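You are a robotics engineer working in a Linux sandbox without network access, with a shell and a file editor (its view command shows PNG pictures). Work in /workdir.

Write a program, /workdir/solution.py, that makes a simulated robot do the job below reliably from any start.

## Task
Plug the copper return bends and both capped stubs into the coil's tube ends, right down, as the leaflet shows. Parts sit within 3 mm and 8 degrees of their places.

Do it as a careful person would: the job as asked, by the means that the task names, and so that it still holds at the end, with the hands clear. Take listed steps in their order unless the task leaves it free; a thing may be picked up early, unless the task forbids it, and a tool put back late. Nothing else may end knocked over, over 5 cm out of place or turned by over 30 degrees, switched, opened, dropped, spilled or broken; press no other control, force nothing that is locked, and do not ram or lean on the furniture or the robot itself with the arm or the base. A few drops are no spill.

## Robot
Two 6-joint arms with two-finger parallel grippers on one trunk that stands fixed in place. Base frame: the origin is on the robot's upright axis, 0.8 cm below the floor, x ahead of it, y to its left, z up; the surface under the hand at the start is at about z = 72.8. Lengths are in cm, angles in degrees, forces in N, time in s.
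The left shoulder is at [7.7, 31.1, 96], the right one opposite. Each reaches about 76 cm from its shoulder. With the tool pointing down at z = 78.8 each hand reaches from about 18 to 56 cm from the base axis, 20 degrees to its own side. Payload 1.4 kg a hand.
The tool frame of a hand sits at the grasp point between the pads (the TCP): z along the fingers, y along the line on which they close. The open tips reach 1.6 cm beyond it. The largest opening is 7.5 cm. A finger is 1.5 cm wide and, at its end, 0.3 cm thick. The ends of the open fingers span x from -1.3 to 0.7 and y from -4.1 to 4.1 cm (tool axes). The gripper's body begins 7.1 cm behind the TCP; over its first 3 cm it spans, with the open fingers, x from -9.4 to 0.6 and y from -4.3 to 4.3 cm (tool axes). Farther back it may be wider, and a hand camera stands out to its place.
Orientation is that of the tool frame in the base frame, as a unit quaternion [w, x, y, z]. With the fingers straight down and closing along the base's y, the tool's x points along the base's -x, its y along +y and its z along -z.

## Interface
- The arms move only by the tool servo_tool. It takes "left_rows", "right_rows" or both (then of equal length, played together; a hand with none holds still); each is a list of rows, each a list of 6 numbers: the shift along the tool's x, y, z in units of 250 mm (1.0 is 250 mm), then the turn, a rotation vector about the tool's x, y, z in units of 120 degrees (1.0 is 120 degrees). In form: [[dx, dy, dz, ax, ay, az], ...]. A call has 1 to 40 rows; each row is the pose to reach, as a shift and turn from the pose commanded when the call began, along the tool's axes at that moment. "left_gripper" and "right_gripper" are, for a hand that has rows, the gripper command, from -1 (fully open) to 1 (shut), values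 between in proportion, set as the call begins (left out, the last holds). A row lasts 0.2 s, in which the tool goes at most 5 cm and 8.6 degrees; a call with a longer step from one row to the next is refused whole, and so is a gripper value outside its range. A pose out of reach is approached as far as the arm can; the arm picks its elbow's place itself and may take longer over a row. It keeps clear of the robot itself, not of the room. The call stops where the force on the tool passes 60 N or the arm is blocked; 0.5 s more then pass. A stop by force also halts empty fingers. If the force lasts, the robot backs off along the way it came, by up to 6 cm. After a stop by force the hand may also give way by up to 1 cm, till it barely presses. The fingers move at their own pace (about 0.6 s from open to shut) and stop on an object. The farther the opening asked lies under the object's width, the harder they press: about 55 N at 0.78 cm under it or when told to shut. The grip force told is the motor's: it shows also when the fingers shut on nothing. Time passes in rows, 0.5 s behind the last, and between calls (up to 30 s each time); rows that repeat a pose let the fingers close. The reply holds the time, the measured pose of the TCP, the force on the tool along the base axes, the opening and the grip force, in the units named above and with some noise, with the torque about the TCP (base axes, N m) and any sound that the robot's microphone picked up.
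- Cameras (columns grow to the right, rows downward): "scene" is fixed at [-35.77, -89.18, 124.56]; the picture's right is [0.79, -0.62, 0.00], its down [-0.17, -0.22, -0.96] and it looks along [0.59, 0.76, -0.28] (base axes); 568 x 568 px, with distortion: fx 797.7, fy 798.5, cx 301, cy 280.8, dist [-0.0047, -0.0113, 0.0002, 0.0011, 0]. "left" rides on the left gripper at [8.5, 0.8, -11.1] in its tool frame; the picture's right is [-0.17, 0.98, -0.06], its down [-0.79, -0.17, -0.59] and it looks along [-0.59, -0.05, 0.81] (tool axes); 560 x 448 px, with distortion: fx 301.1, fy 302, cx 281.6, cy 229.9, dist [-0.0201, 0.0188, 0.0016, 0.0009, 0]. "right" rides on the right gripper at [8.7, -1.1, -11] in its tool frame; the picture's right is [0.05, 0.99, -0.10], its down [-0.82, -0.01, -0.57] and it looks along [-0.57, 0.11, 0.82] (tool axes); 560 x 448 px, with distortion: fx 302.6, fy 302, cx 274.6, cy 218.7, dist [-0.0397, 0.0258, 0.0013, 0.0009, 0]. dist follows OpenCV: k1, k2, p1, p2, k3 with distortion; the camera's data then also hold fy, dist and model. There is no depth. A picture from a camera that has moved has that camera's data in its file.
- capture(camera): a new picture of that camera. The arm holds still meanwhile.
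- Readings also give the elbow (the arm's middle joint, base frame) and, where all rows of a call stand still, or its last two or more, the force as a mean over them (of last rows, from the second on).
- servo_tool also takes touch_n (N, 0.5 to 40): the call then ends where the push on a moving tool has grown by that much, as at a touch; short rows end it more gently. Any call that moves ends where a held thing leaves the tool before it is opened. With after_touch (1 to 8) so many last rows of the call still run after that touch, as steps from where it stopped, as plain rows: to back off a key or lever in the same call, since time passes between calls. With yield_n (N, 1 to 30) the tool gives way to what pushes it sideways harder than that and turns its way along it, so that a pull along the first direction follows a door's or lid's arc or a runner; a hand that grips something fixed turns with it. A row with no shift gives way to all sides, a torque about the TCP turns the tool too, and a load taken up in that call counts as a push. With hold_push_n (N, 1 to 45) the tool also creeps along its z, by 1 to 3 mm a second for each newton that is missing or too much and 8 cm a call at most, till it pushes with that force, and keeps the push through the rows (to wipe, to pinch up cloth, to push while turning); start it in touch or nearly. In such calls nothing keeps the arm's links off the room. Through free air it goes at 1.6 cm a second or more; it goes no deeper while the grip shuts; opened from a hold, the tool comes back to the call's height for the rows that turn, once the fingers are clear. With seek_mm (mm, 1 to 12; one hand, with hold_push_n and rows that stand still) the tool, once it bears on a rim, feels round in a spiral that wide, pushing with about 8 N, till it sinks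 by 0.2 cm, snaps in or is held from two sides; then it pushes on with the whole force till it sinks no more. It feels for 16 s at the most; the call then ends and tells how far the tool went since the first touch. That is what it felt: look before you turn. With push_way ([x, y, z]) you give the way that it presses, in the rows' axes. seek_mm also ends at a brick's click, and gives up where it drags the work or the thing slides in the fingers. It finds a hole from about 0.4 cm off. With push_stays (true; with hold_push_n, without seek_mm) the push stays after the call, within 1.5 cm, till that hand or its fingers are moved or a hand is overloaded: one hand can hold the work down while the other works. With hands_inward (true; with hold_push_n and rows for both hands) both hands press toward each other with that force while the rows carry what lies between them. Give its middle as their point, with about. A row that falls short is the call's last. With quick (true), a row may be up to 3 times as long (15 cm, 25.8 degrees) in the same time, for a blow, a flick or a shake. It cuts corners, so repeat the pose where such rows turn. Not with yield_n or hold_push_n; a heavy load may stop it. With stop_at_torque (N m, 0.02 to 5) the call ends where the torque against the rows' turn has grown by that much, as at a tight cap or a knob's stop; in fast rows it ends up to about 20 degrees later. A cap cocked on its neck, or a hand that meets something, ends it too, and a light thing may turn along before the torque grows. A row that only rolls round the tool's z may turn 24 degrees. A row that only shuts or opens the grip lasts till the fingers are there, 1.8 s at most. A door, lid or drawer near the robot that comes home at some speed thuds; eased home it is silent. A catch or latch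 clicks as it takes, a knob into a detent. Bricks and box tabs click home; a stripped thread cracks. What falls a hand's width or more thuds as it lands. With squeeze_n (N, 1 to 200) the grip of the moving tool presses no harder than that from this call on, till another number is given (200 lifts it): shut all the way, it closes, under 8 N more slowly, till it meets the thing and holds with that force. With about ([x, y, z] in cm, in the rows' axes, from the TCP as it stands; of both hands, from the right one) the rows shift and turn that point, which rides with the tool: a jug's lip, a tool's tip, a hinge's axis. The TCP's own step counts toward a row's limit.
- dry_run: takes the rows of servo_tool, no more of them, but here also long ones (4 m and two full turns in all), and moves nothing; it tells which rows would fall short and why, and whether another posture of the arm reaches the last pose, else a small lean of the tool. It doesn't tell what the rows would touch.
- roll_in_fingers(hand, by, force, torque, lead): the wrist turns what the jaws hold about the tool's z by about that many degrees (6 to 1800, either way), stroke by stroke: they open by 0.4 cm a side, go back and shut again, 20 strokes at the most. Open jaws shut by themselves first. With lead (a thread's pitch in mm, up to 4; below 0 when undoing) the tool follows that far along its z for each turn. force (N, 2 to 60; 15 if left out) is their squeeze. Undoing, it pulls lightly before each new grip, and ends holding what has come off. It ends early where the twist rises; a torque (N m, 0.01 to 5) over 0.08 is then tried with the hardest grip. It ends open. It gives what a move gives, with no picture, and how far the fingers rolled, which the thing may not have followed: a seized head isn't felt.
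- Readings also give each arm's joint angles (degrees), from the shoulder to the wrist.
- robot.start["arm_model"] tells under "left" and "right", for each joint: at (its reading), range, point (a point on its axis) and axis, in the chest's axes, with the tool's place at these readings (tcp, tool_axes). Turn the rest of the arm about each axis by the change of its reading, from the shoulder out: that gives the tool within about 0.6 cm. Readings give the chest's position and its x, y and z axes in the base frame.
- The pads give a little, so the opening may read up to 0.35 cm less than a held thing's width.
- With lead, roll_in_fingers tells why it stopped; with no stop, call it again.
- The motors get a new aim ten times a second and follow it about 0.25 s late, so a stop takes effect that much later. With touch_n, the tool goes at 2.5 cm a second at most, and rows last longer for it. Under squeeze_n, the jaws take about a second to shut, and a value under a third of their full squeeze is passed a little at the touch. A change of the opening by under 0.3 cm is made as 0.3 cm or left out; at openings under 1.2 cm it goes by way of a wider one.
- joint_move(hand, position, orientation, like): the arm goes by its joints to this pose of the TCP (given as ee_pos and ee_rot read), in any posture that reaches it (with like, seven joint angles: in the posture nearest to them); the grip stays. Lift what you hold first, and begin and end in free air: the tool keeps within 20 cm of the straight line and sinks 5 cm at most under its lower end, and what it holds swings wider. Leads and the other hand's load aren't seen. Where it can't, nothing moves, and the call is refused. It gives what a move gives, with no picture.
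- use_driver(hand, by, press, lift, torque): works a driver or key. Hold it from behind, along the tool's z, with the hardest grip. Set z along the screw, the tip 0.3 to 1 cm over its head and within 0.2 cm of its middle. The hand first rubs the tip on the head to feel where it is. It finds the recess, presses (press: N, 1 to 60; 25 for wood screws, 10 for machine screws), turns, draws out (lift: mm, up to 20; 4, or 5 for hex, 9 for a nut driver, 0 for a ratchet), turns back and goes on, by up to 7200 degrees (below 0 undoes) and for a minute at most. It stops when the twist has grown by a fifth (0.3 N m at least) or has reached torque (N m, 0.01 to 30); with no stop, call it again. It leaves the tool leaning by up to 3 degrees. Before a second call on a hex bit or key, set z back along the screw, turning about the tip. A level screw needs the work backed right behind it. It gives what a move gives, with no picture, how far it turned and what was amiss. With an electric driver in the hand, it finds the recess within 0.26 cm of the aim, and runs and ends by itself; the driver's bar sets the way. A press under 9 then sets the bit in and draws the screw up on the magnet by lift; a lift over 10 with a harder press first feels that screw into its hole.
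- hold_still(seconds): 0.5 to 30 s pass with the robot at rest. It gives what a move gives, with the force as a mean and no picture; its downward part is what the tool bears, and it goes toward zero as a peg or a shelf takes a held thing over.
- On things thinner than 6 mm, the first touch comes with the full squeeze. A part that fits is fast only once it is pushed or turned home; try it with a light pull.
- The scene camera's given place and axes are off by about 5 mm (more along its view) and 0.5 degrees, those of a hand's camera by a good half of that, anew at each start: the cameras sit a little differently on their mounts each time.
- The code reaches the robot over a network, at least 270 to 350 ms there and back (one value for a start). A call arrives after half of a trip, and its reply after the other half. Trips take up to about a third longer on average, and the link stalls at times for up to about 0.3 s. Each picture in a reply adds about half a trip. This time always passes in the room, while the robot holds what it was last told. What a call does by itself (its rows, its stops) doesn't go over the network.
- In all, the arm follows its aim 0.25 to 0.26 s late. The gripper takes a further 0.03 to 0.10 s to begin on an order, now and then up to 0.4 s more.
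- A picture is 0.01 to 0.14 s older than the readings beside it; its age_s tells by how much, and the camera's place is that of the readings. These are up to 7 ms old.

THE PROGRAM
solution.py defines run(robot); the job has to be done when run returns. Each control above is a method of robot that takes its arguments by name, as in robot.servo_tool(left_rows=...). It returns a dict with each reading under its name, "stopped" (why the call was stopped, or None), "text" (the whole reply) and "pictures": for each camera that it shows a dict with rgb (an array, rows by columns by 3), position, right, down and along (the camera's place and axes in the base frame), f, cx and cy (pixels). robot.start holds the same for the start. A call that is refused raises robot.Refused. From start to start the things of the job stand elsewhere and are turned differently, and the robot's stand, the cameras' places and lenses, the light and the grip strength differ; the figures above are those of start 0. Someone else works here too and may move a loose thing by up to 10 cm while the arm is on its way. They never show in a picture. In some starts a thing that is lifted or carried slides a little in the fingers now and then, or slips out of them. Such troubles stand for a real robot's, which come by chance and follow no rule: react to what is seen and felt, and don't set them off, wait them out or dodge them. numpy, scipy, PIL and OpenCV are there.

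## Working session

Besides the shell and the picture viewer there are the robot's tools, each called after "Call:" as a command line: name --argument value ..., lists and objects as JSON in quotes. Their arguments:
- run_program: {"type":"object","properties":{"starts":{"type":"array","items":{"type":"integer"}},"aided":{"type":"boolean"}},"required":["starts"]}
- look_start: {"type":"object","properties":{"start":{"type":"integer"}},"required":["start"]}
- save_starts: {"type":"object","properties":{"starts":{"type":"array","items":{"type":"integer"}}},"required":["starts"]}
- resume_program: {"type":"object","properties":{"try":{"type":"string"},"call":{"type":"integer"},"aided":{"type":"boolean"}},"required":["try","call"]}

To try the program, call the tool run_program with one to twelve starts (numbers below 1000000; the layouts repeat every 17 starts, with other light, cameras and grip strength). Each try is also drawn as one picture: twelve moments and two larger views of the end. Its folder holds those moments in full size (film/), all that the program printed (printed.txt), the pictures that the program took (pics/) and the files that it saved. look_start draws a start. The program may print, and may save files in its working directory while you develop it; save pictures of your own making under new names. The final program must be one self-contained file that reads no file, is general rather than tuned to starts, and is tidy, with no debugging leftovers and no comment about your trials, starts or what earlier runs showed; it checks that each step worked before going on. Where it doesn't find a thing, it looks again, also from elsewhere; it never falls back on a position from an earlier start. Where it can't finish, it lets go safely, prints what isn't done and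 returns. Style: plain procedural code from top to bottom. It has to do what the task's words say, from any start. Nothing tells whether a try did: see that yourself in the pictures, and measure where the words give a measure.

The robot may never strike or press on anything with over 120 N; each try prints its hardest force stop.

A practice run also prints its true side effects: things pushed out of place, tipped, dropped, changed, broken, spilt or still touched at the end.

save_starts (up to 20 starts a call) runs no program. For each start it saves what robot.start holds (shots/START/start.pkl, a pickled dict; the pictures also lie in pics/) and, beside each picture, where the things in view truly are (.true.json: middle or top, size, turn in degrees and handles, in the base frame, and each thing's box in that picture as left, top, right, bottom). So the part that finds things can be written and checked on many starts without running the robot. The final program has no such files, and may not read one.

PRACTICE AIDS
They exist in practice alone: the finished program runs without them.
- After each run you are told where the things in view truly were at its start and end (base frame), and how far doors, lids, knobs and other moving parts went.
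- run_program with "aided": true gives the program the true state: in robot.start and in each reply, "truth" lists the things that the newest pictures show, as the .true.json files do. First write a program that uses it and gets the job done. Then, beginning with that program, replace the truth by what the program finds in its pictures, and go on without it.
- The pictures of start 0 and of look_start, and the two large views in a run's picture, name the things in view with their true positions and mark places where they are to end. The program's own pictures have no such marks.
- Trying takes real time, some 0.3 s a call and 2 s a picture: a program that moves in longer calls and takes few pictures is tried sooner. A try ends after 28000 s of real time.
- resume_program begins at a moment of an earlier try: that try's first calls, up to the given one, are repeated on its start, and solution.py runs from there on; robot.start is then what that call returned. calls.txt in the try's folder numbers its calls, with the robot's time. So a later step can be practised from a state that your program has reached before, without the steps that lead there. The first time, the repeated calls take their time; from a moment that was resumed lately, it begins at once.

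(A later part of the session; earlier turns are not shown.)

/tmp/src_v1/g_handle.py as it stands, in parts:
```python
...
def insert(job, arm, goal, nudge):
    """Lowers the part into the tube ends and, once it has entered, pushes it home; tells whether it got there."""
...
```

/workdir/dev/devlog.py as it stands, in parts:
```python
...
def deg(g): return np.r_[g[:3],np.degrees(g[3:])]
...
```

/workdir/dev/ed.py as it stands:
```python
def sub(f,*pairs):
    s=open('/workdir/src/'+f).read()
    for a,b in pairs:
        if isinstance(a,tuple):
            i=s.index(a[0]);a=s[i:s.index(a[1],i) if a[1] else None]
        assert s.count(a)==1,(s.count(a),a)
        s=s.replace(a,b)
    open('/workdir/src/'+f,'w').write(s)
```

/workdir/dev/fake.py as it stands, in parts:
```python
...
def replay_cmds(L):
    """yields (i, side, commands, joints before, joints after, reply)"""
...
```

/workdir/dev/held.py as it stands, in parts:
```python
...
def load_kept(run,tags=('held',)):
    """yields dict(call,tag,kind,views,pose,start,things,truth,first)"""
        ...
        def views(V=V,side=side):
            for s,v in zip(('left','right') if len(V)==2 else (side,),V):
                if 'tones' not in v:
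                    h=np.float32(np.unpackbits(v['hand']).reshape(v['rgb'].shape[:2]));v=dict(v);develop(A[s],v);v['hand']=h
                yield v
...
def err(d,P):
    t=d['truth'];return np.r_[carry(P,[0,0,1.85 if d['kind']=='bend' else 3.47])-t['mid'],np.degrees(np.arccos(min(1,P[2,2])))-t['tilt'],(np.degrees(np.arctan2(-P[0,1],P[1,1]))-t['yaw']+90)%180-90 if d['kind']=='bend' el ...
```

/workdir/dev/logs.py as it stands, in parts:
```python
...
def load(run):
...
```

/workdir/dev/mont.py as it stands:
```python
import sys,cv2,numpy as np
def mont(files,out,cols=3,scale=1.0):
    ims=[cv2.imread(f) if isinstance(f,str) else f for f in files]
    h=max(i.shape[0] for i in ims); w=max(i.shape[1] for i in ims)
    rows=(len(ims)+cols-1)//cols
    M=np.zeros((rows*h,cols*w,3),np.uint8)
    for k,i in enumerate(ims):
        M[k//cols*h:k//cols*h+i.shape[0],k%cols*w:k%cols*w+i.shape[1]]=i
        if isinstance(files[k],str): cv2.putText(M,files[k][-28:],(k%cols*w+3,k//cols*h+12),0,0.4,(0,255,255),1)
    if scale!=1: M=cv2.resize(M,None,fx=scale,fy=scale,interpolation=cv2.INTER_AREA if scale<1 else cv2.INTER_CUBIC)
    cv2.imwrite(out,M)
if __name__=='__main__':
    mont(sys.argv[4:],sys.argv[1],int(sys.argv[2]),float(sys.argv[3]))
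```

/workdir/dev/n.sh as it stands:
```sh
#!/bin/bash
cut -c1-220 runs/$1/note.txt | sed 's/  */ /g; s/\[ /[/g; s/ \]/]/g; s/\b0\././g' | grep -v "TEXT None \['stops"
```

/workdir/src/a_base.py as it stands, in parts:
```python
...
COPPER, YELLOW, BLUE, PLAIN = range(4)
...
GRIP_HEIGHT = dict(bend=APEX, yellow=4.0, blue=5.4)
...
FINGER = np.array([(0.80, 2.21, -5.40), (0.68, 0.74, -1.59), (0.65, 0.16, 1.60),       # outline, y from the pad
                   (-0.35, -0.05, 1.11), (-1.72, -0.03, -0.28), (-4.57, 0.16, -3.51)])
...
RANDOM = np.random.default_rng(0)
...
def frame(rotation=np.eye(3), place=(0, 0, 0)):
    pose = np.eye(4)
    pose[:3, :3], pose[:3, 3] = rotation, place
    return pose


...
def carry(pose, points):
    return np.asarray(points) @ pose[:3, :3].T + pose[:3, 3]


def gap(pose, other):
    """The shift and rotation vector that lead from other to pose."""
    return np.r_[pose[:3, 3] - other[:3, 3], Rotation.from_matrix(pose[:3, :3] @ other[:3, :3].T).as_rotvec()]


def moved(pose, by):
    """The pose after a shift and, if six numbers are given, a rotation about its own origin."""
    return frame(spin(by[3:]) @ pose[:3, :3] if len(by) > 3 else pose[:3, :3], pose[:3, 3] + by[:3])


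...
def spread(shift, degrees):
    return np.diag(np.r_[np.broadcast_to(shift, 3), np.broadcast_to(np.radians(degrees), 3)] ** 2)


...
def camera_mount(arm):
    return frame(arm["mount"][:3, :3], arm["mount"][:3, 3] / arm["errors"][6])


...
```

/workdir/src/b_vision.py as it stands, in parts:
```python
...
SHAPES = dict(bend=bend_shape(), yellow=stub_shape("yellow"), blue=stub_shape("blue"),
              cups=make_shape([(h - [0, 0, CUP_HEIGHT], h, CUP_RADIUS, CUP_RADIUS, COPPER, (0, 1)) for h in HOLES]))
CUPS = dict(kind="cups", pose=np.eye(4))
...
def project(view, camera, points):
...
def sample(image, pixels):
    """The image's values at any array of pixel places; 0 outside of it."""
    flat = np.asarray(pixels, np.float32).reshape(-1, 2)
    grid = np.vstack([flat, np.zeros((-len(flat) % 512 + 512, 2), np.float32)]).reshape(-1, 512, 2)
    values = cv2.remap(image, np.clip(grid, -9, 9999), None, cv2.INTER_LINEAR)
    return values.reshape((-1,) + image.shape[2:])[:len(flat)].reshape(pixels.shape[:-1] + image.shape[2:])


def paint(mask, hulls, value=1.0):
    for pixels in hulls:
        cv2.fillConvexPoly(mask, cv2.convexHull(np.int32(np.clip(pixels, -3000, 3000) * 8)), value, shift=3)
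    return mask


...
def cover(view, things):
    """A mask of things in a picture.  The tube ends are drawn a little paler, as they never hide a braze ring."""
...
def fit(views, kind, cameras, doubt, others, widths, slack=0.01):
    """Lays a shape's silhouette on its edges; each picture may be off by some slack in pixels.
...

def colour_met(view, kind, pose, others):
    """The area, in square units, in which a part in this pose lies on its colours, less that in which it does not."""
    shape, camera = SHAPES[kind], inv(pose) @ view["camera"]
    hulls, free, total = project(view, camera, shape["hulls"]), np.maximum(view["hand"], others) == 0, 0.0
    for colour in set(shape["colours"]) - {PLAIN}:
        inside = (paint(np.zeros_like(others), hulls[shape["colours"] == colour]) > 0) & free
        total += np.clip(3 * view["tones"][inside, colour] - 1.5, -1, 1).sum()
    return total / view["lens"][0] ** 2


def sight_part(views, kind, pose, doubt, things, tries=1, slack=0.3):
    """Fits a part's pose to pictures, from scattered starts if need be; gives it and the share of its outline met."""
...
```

View /workdir/v/a.png

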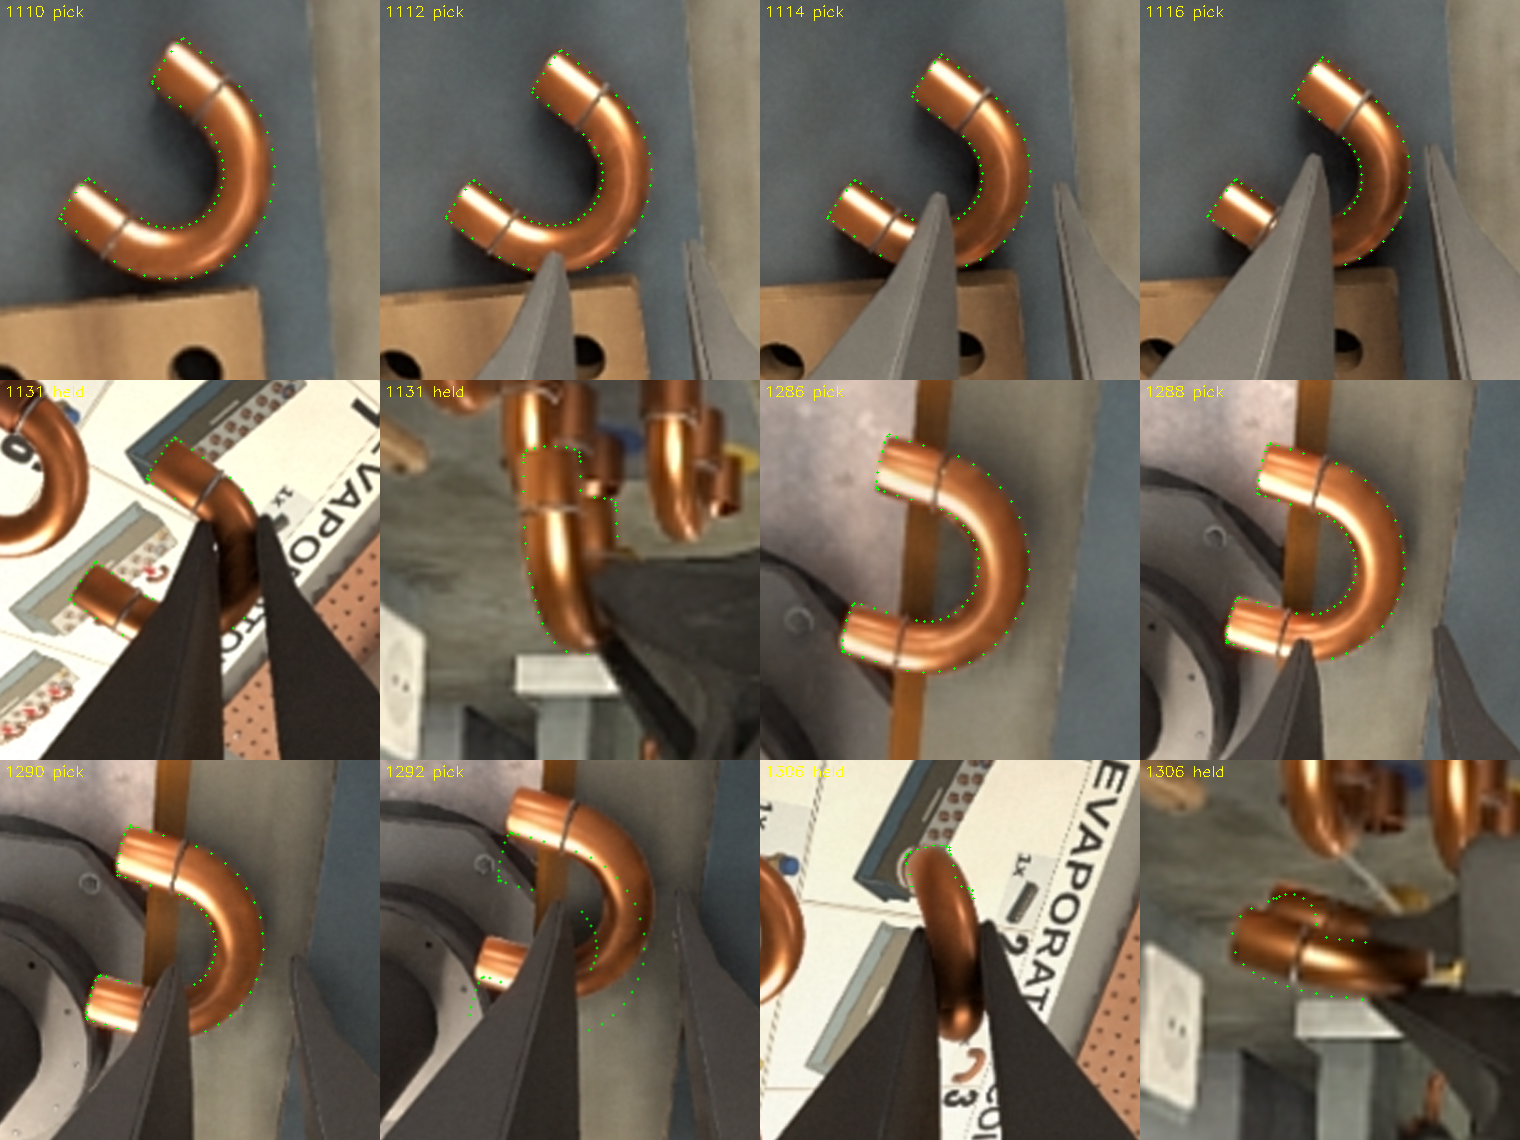

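```bash
cd /workdir && dev/n.sh 014_start10 | grep "push\|check\|SETBACK\|PLAN\|PUT\|TEXT\|REFUSED" | dev/sq | cut -c1-170 | awk -F'[][]' '$2>470' | grep -v "push" | head -16; dev/n.sh 014_start10 | grep -v trim | awk -F'[][]' '$2>800' | head -12 | cut -c1-150; for r in 7 4; do grep -c trim runs/014_start$r/note.txt; done; dev/n.sh 014_start7 | grep "trim\| off\|grip\|PLAN" | awk -F'[][]' '$2>140 && $2<260' | cut -c1-110 | dev/sq | head -60
```

```text
[510] PLAN 4 bend right [-11. 15. -13.] 1.00 (0, 27, 0, (1.4)) 1.63 1.45
[668] SETBACK the part would not go in
[669] PUT [-12.2 -11.16 -12.5] 1.00
[710] PLAN 4 bend left [-13. -13. -13.] 1.00 (0, 27, 0, (1.4)) 2.08 1.58
[745] SETBACK the part sits badly in the fingers
[746] PUT [-10. 13.07 -11.93] .97
[786] PLAN 4 bend right [-11. 9. -13.] 1.00 (-24, 27, 0, (1.2)) 4.14 1.30
[948] TEXT ['right hand out of reach, approached as far as the arm can: row 4 (row 4: the arm would meet the other arm; short by .9 cm and .0 degrees)']
[950] SETBACK the arm was held up
[951] PUT [-8.81 -11.61 -12.5] 1.00
[954] REFUSED servo_tool row 1 steps farther than a row can; nothing moved
[954] SETBACK a move was refused: row 1 steps farther than a row can; nothing moved
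[954] PUT [-12.35 -13.47 -12.5] 1.00
[955] REFUSED servo_tool row 1 steps farther than a row can; nothing moved
[955] SETBACK a move was refused: row 1 steps farther than a row can; nothing moved
[955] PUT [-9.66 -15.16 -12.5] 1.00
[804] held [-.01 .29 .02 3.45 -.95 1.35] .79 [(.78, 318), (.89, 168)]
[807] held [.08 .07 -.16 -6.11 -1.19 -.13] .83 [(.76, 241), (.9, 142)]
[807] off [-.17 -.13 .] [.47 -6.21 -.69]
[810] held [-.05 .02 -.01 . .92 1.44] .86 [(.77, 246), (.88, 145)]
[810] off [-.03 .03 .05] [.6 -5.79 -.24]
[813] held [-. -.05 -.04 -.07 .53 -1.36] .81 [(.74, 227), (.87, 137)]
[813] push 0 [-.03 .12 .38 -6.55 1.41 .34] TRUE [-.03 -.39 .78] 11
[817] held [-.06 .24 -.16 -5.59 1.27 3.35] .99 [(.73, 222), (.87, 141)]
[817] push 8 [-.09 .39 .1 -12.2 2.55 3.72] TRUE [-.03 -.39 .69] 11
[821] held [.03 .12 .01 1.28 -.9 .89] .98 [(.75, 220), (.88, 137)]
[821] push 14 [-.07 .52 .1 -10.9 1.38 4.55] TRUE [-.03 -.39 .69] 11
[825] held [.02 .05 -.01 .17 -.3 -.15] .98 [(.74, 218), (.86, 137)]
178
129
[141] trim [-. . . -. .51 .] [.02 .01 -.04 .02 .63 -.01]
[142] trim [-. . . -.06 .18 .] [.01 .02 -.05 .05 .11 -.01]
[143] trim [-. . . -.11 .08 .] [-.01 . -.01 -.01 .07 -.]
[144] trim [. . . -.11 . .] [.02 -.03 .07 -.13 .02 .]
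[145] trim [. . . -.11 . .] [-. .04 -.04 -.07 -.01 -.]
[146] trim [. . . -.1 . .] [-.05 -.03 .03 -.23 -.01 -.03]
[148] off [.2 -.01 .01] [1.08 -.17 -.83]
[149] trim [. -. -. .42 -.28 .] [-.03 .1 -.14 .5 -.22 -.03]
[150] trim [. -. -. .15 -.28 .] [.02 -.09 .14 -.05 -.25 -.01]
[151] trim [. -. -. .12 -.1 .] [.02 -.01 .01 .01 -.07 .01]
[152] trim [. -. -. .11 -. -.] [-.05 .03 -.08 .39 -.01 .]
[153] trim [. . . -.23 -.05 -.] [. -.04 .08 -.08 -.1 .01]
[154] trim [-. . . -.24 .05 -.] [.06 .01 -.03 -.14 .13 .]
[165] PLAN 2 bend right [-3. -23. -12.] 1.00 (-24, 27, 0, (1.2)) 1.55 1.01
[176] trim [. -. -. -.35 -. -.] [-.09 -.07 .12 -.53 -.03 -.12]
[178] grip 1.16 [.08 -.04 -.01 .34 .04 .19]
[188] off [-.35 -.23 -.] [.45 -.34 1.55]
[189] trim [. . . -1.05 -.23 -.] [-.1 .03 .06 -.67 -.1 -.13]
[190] trim [. . . -.41 -.28 .] [.03 .02 -.01 -.1 -.23 .01]
[191] trim [. . . -.31 -.13 .] [-.05 .02 -.02 -.16 -.37 -.02]
[192] trim [-. . . -.15 .18 .] [.01 .01 -.02 .01 .09 .05]
[193] trim [-. . . -.16 .16 .] [.01 -.01 . -. .1 -.01]
[194] trim [-. . . -.16 .12 .] [.06 -.01 .03 -.08 .29 -.]
[196] off [.04 -.02 .] [.73 .66 -.43]
[207] PLAN 3 bend left [-11. 16. -12.] 1.00 (24, 12, 0, (1.3)) 1.00 1.20
[219] grip 1.18 [-.05 -.03 .17 -.2 -.04 .07]
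[229] off [-.27 .19 -.03] [.79 -.5 3.09]
[230] trim [-. . . -.85 . .52] [.03 -.01 -.02 -.65 .07 .57]
[231] trim [-. . . -.31 .08 .34] [.08 -.02 .02 -.54 .11 .3]
[232] trim [-. -. -. .2 .16 .23] [-.03 . -.06 .41 -.01 .18]
[233] trim [-. . . -. .16 .] [-.05 -.01 .02 -.02 .05 -.02]
[235] off [-.04 .03 -.] [.87 -1.64 2.68]
[254] off [-.03 .19 .04] [.89 -1.15 -3.25]
[255] trim [. . . -.21 -.5 -.46] [-.04 .13 -.1 -.07 -.62 -.35]
[256] trim [. . . -.15 -.25 -.31] [-.04 -.03 .04 -.3 -.07 -.48]
[257] trim [. -. -. .18 -.24 -.] [-.1 .01 -.01 -.02 -.3 .05]
[258] trim [. -. -. .2 -. -.] [-.01 . -. .32 -. -.03]
```

```bash
cd /workdir && dev/n.sh 014_start14 | awk -F'[][]' '($2>1115 && $2<=1124)||($2>1291 && $2<=1300)' | cut -c1-150 | dev/sq; cat > /tmp/t.py <<'E'
import sys;sys.path.insert(0,'dev')
from fake import *
L=pickle.load(open('runs/014_start14/log.pkl','rb'))
for i,s,C,b,a,r in replay_cmds(L[:1302]):
    if 1112<i<1125 or 1288<i<1296: print(i,len(C)-1,'q',np.degrees(a),'cmd-q',np.degrees(C[-1]-a),r[s+'_force'])
E
OMP_NUM_THREADS=1 python3 /tmp/t.py | dev/sq
```

```text
[1116] part 0 [.07 .05 -.02 .12] .88 tool [.22 -.21 -.46 .61 .88 .16]
[1117] trim [. . .16 -. .99 .] [.01 -.21 .08 .26 .13 .]
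[1118] trim [. . .16 -.13 .98 .] [-.03 -.01 .07 -.11 -.09 -.01]
[1119] trim [. . .15 -.24 .97 .] [-. -.05 .15 -.24 -.04 .01]
[1120] trim [. . .13 -.31 .96 .] [.01 -.01 .07 -.13 -.05 .01]
[1121] trim [. . .13 -.29 1.01 .] [-.06 -.1 .22 -.28 -.12 .01]
[1122] trim [. . .12 -.32 1.09 .] [-.02 -.03 .09 -.19 .01 .]
[1124] grip 1.16 [1.01 -.11 -.19 1.12 3.92 -.14]
[1292] part 0 [-.06 -.1 .01 .25] .32 tool [.8 .12 -.46 -.38 2.29 .84]
[1293] trim [-. . . -1.13 -2.04 .] [.11 -.15 -.09 .16 -.2 .02]
[1294] trim [-. . .07 -1.13 -1.95 .] [.02 -. .13 -.02 .07 -.04]
[1295] trim [-. . . -1.18 -1.95 .] [. -.01 . . .03 .04]
[1296] trim [-. . . -1.19 -1.96 .] [.05 . . -. .01 .01]
[1297] trim [-. . . -1.19 -1.94 .] [.04 -. . . -.01 -.02]
[1298] trim [-. . . -1.2 -1.92 .] [-.03 . . -. .02 -.01]
[1300] grip 1.16 [2.33 -2.37 .55 5.1 7.13 2.66]
1113 6 q [-29.06 31.04 131.89 23.52 74.89 67.79] cmd-q [.1 .72 .53 -.14 -.97 .4] [.0, -.1, 1.9]
1115 5 q [-28.52 33.32 132.29 20.73 73.32 68.47] cmd-q [.51 1.62 .91 -1.58 .42 .89] [-1.7, 1.4, 6.1]
1117 4 q [-28.56 33.24 132.3 21.02 73.39 68.38] cmd-q [-.04 .18 -.05 -.26 1.55 -.03] [-.8, -1.1, 4.5]
1118 4 q [-28.59 33.23 132.38 20.91 73.3 68.37] cmd-q [-. -.02 -.04 .11 1.75 -.02] [-.4, -.5, 3.2]
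1119 4 q [-28.59 33.17 132.53 20.67 73.27 68.38] cmd-q [-.03 .02 -.12 .24 1.7 -.04] [-.2, .0, 3.9]
1120 4 q [-28.58 33.16 132.6 20.53 73.21 68.39] cmd-q [-.04 -.02 -.04 .13 1.71 -.04] [-.4, .0, 3.8]
1121 4 q [-28.64 33.06 132.83 20.25 73.09 68.4] cmd-q [.03 .07 -.19 .29 1.82 -.04] [.3, -.2, 3.7]
1122 4 q [-28.65 33.03 132.91 20.06 73.1 68.4] cmd-q [-.01 . -.05 .19 1.77 -.03] [-1.2, .5, 4.3]
1123 4 q [-28.82 34.34 132.68 20.14 71.09 68.4] cmd-q [.14 2.19 .27 -.08 2.02 -.03] [-2.5, .9, 10.7]
1124 4 q [-28.84 34.48 132.63 20.33 70.3 68.31] cmd-q [.16 2.05 .32 -.27 2.81 .06] [-1.0, -.3, 10.3]
1289 6 q [16.79 31.14 135.36 22.77 105.1 -51.2] cmd-q [-.4 .86 .54 -.6 .99 -.85] [.4, -.9, 1.0]
1291 5 q [15.89 33.95 135.75 20.62 107.63 -52.8] cmd-q [-.49 1.5 .93 -2.95 -1.27 -.63] [1.0, -1.5, 8.0]
1293 4 q [16.08 33.78 135.77 20.64 107.52 -52.7] cmd-q [-.11 .14 .1 -2.44 -2.45 -.02] [.5, -.3, 4.1]
1294 4 q [16.1 33.77 135.9 20.62 107.59 -52.74] cmd-q [-.02 -. -.12 -2.27 -2.63 .04] [.7, -.5, 6.4]
1295 4 q [16.1 33.76 135.9 20.62 107.62 -52.7] cmd-q [-. .01 . -2.34 -2.59 -.04] [-.2, -.3, 4.6]
```

```bash
cd /workdir && cat > dev/t33.py <<'E'
from held import *
for run in sys.argv[1:]:
  grp=[]
  A=pickle.load(open(f'runs/{run}/views.pkl','rb'))[1]
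  for d in load_kept(run,('pick','held')):
    if d['tag']=='pick':
        if grp and d['call']>grp[-1][0]['call']+4: grp=[]
        V=d['views']();P,s=sight_part(V,d['kind'],d['pose'],spread((0.5,0.5,0.5),(0.5,0.5,3)),d['things'],12)
        grp.append((d,V[0],P,s))
    elif d['first'] and grp:
        V=d['views']();H,s=sight_part(V,d['kind'],d['pose'],spread(0.4,6),d['things'],30);v=V[d['side']=='right']
        g=grp[-1];M=camera_mount(A[d['side']])
        print(run[4:],g[0]['call'],d['side'][0],d['kind'][:2],round(g[2][2,2],2),'dz',np.array([x[2][2,3]-x[0]['pose'][2,3] for x in grp]),'sh',np.array([x[3] for x in grp]),'true',err(grp[0][0],grp[0][2])[:3] if grp[0][0]['truth'] else None,
              'apex in tool',carry(M@inv(g[1]['camera'])@g[2],[0,0,GRIP_HEIGHT[d['kind']]]),carry(M@inv(v['camera'])@H,[0,0,GRIP_HEIGHT[d['kind']]]))
        if g[2][2,2]<0.5: print('   tip in part',carry(inv(H)@v['camera']@inv(M),FINGER[2]*[1,0,1]),carry(inv(g[2])@g[1]['camera']@inv(M),FINGER[2]*[1,0,1]),A[d['side']]['errors'][6])
        grp=[]
E
export OMP_NUM_THREADS=1;python3 dev/t33.py 014_start14 > /tmp/o1 & python3 dev/t33.py 014_start7 014_start4 > /tmp/o2; wait; cat /tmp/o1 /tmp/o2 | dev/sq
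```

```text
start14 78 l be 1.0 dz [-.02 .58 .66 .48] sh [.97 .97 .9 .87] true [-.12 -.11 -.06] apex in tool [-.31 .03 -.64] [-.81 -.02 -.26]
start14 360 l be 1.0 dz [-.29 -.07 -.06 -.12] sh [.76 .64 .63 .69] true [.16 -.28 -.23] apex in tool [-.07 .19 .39] [-.27 .08 .51]
start14 423 l be 1.0 dz [.12 .13 .11 .11] sh [.9 .89 .95 .94] true [-.01 .09 .09] apex in tool [.09 -.17 .22] [-.08 -.04 .23]
start14 512 r be 1.0 dz [-.08 -.22 -.13 -.2] sh [.95 .97 .95 .99] true [. -.29 -.11] apex in tool [-.31 .17 1.02] [-.17 -.06 .99]
start14 570 l be 1.0 dz [.03 .28 .21 .1] sh [.99 .99 .93 .93] true [.01 .09 .01] apex in tool [-.04 -.13 .04] [-.2 -.01 .24]
start14 844 l be 1.0 dz [-.81 -.81 -.7 .02] sh [.9 .9 .9 .87] true [-.07 -.41 -.84] apex in tool [.67 .22 -.05] [.66 -.03 .]
start14 903 l be .97 dz [-.51 .03 .01] sh [.95 .92 .9] true [.42 .12 -.52] apex in tool [.59 -.15 -.22] [1.02 -.01 -.14]
start14 1116 l be -.01 dz [.08 -.05 -.05 -.09] sh [.85 .85 .85 .78] true [-.13 .04 .11] apex in tool [-1.29 -.31 1.14] [-1.56 -.36 1.11]
 tip in part [.33 -1.93 1.95] [.2 -1.64 1.98] .9888892501613183
start14 1192 l be 1.0 dz [.01 -.04 .17 .01] sh [.93 .9 .82 .86] true [-.06 .02 -.02] apex in tool [-.07 .04 .41] [-.12 -.02 .47]
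start14 1292 l be -.01 dz [-.45 -.05 -.04 -.09] sh [.61 .75 .64 .76] true [-.21 -.09 -.5] apex in tool [-.48 .07 1.64] [-1.68 -.14 1.75]
 tip in part [.19 .71 .92] [.42 -.95 2.69] .9888892501613183
start7 76 l be 1.0 dz [.13 .11 .02 -.02] sh [.91 .9 .97 .96] true [-.19 .23 .17] apex in tool [-.15 .27 .42] [-.13 .01 .51]
start7 114 l be 1.0 dz [.05 .02 .08 .12] sh [.93 .94 .89 .87] true [-.1 -.25 .05] apex in tool [.16 .09 .46] [.11 .06 .68]
start7 175 r be 1.0 dz [.04 -.16 -.09 -.06] sh [.89 .97 .99 .96] true [-.01 -.21 .12] apex in tool [-.21 -.17 .74] [-.21 -.04 .81]
start7 217 l be 1.0 dz [.07 .01 .04 -.02] sh [.83 .86 .88 .9] true [-.03 -.17 .09] apex in tool [-.08 .02 .39] [-.09 -.02 .48]
start7 296 l be 1.0 dz [-.73 .17 .12 -.01] sh [.91 .92 .92 .82] true [.93 .15 -.73] apex in tool [-.18 -.03 .45] [-.26 -.09 .65]
start7 426 r be 1.0 dz [.07 .02 .01 -.07] sh [.97 .98 .99 .98] true [-.11 -.22 .09] apex in tool [-.03 .18 .77] [-.1 .01 .76]
start7 484 r be 1.0 dz [.27 -.02 .11 .04] sh [.95 .97 .98 .99] true [-.1 -.26 .27] apex in tool [-.15 .19 .41] [.01 -. .74]
start7 534 r bl 1.0 dz [-.03 -. .01 .02] sh [1. 1. .99 .95] true [-.14 -.27 -.05] apex in tool [-.27 -.2 .37] [-.23 .06 .48]
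start7 582 l ye 1.0 dz [.05 .01 . -.02] sh [.94 .9 .88 .91] true [-.1 .02 .08] apex in tool [-.11 -.11 .51] [-.15 -.08 .53]
start4 78 l be 1.0 dz [.14 -.03 .1 .02] sh [.93 .95 .93 .96] true [.01 .22 .18] apex in tool [-.08 .06 .49] [-.11 .02 .59]
start4 136 l be 1.0 dz [.07 .12 .08 .04] sh [.98 .99 .98 1.] true [-.1 -.05 .13] apex in tool [-.07 -.12 .68] [-.03 .05 .96]
start4 190 r be 1.0 dz [-.03 -.02 -.05 -.07] sh [.92 .96 .98 .97] true [-.23 -.3 -.05] apex in tool [-.09 .15 .97] [.07 -.08 1.]
start4 245 l be 1.0 dz [.27 .13 .06 -.03] sh [.94 .97 .96 .93] true [-.17 .08 .34] apex in tool [-.1 .21 .37] [-.29 -.04 .52]
start4 299 l be 1.0 dz [-.01 .01 .04 .04] sh [.95 .92 .94 .91] true [-.11 .24 .03] apex in tool [.08 .07 .57] [. -.01 .69]
start4 342 r be 1.0 dz [.06 -.18 -.15 -.15] sh [.95 .99 .99 .99] true [-.19 -.31 .11] apex in tool [-.31 -.05 1.08] [-.24 .08 1.11]
start4 385 l be 1.0 dz [-1.66 .27 .25 .16] sh [.84 .89 .84 .88] true [.94 -1.97 -1.6] apex in tool [-.32 -.03 .46] [-.55 -.02 .86]
start4 540 l bl 1.0 dz [.07 .02 -.04 -.02] sh [.93 .92 .95 .94] true [-.21 .07 .16] apex in tool [-.07 -.08 .74] [-.35 . 1.03]
start4 584 l ye 1.0 dz [.06 .01 .02 -.04] sh [.94 .94 .92 .98] true [-.05 -.28 .13] apex in tool [-.13 -.03 .6] [-.12 -. .57]
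```

```bash
cd /workdir && cat > dev/t34.py <<'E'
from held import *
import time
rng=np.random.default_rng(1);res=[];t0=time.time()
for run in sys.argv[1:]:
  A=pickle.load(open(f'runs/{run}/views.pkl','rb'))[1]
  for d in load_kept(run):
    if d['first'] and d['truth'] and d['call']!=1306:
        V=d['views']();k=d['kind'];ref,s0=sight_part(V,k,d['start'],spread(0.5,8),d['things'],60)
        R=(V[d['side']=='right']['camera']@inv(camera_mount(A[d['side']])))[:3,:3];R6=block_diag(R,R);D=R6@spread((0.5,0.2,0.5),(5,10,5))@R6.T
        pv=frame(place=(0,0,GRIP_HEIGHT[k]));out=[]
        for j in range(4):
            st=moved(ref@pv,rng.multivariate_normal(np.zeros(6),D)*1.3)@inv(pv)
            P,s=sight_part(V,k,st,D,d['things'],int(os.environ.get('N',30)));g=deg(gap(P,ref));ok=norm(g[:3])<0.25 and norm(g[3:])<4;res.append(ok)
            if not ok: out.append((round(float(s),2),round(float(norm(g[:3])),2),round(float(norm(g[3:])))))
        if out or norm(err(d,ref)[:3])>0.25: print(run,d['call'],k,err(d,ref),round(s0,2),out)
print(np.mean(res),len(res),time.time()-t0)
E
export OMP_NUM_THREADS=1;python3 dev/t34.py 014_start14 014_start10 > /tmp/o1 & python3 dev/t34.py 014_start7 014_start4 > /tmp/o2; wait; cat /tmp/o1 /tmp/o2 | dev/sq
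```

```text
014_start14 86 bend [. .1 -.02 1.35 .39] .85 [(.79, .86, 3)]
014_start10 162 bend [-.09 -.08 .13 1.31 -.42] .91 [(.5, 4.09, 54)]
014_start10 728 bend [-.07 .07 .1 1.55 -.52] .94 [(.89, .22, 6)]
014_start10 804 bend [.04 .08 .09 -.13 -.68] .86 [(.91, 1.35, 11), (1.0, 1.42, 3), (.94, .8, 27)]
.9117647058823529 68 106.43615365028381
014_start7 437 bend [-.01 -.09 .02 .97 .34] .88 [(.79, 1.04, 4)]
014_start7 543 blue [-.15 .04 .05 .01 .] .94 [(.94, .01, 17), (.94, .01, 14), (.94, .01, 17)]
014_start7 591 yellow [-.2 -.06 -.04 2.36 .] .9 [(.91, .01, 4)]
014_start4 549 blue [-.04 -.03 .05 -.39 .] .89 [(.89, .02, 5), (.89, .01, 6)]
014_start4 592 yellow [-.01 .1 .08 -.15 .] .94 [(.94, .01, 6)]
.8888888888888888 72 111.38723111152649
```

```bash
cd /workdir && cat > /tmp/e.py <<'E'
import sys;sys.path.insert(0,'dev')
from ed import sub
sub('b_vision.py',
(("def colour_met(",None),'''def colour_met(view, kind, pose, votes):
    """The solid angle in which a part in this pose lies on its colours, less that in which it does not."""
    shape = SHAPES[kind]
    hulls = project(view, inv(pose) @ view["camera"], shape["hulls"])
    return sum(votes[paint(np.zeros_like(view["hand"]), hulls[shape["colours"] == colour]) > 0, colour].sum()
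               for colour in set(shape["colours"]) - {PLAIN}) / view["lens"][0] ** 2


def likely_steps(views, votes, kind, pose, doubt):
    """Many random steps from a pose about its grip point, those first that put the part best on its colours."""
    balls, centre = SHAPES[kind]["balls"], carry(pose, [0, 0, GRIP_HEIGHT[kind]])
    balls = balls[balls[:, 4] != PLAIN]
    steps = RANDOM.multivariate_normal(np.zeros(6), doubt, 4000) * RANDOM.uniform(0.5, 2, (4000, 1))
    points = (carry(pose, balls[:, :3]) - centre) @ Rotation.from_rotvec(-steps[:, 3:]).as_matrix()
    met = sum(sample(cv2.GaussianBlur(vote, (0, 0), 0.35 * view["lens"][0] / norm(view["camera"][:3, 3] - centre)),
                     project(view, view["camera"], points + centre + steps[:, None, :3]))
              for view, vote in zip(views, votes))
    return steps[np.argsort(-met[:, np.arange(len(balls)), np.int32(balls[:, 4])].sum(1))]


def sight_part(views, kind, pose, doubt, things, tries=1, slack=0.3):
    """Fits a part's pose to pictures, from several starts if asked; gives it and the share of its outline met."""
    masks, pivot = [cover(view, [CUPS, *things]) for view in views], frame(place=(0, 0, GRIP_HEIGHT[kind]))

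    def fit_from(guess, step):
        start = moved(guess @ pivot, step)
        x, _, share, _ = fit(views, kind, lambda x: [pivot @ inv(moved(start, x)) @ view["camera"] for view in views],
                             doubt, masks, (11, 7, 5, 3, 2, 2), slack)
        return moved(start, x) @ inv(pivot), share

    def mark(found):
        return found[1] + 0.4 * np.mean([colour_met(view, kind, found[0], vote) * norm(gap(view["camera"], pose)[:3]) ** 2
                                         for view, vote in zip(views, votes)])

    best = fit_from(pose, np.zeros(6))
    if tries > 1:
        votes = [np.clip(3 * view["tones"] - 1.5, -1, 1) * (view["hand"] + mask == 0)[..., None]
                 for view, mask in zip(views, masks)]
        for step in likely_steps(views, votes, kind, pose, doubt)[:tries // 2]:
            again = fit_from(best[0], 0.6 * RANDOM.multivariate_normal(np.zeros(6), doubt))
            best = max(best, again, fit_from(pose, step), key=mark)
    return best
'''))
E
python3 /tmp/e.py; sed -i 's/ok=norm(g\[:3\])<0.25 and norm(g\[3:\])<4/ok=norm(g[:3])<0.25 and norm(g[3:6 if k=="bend" else 5])<4/' dev/t34.py
export OMP_NUM_THREADS=1;N=20 python3 dev/t34.py 014_start14 014_start10 > /tmp/o1 & N=20 python3 dev/t34.py 014_start7 014_start4 > /tmp/o2; wait; cat /tmp/o1 /tmp/o2 | dev/sq
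```

```text
1.0 68 80.17394590377808
1.0 72 86.7810800075531
```

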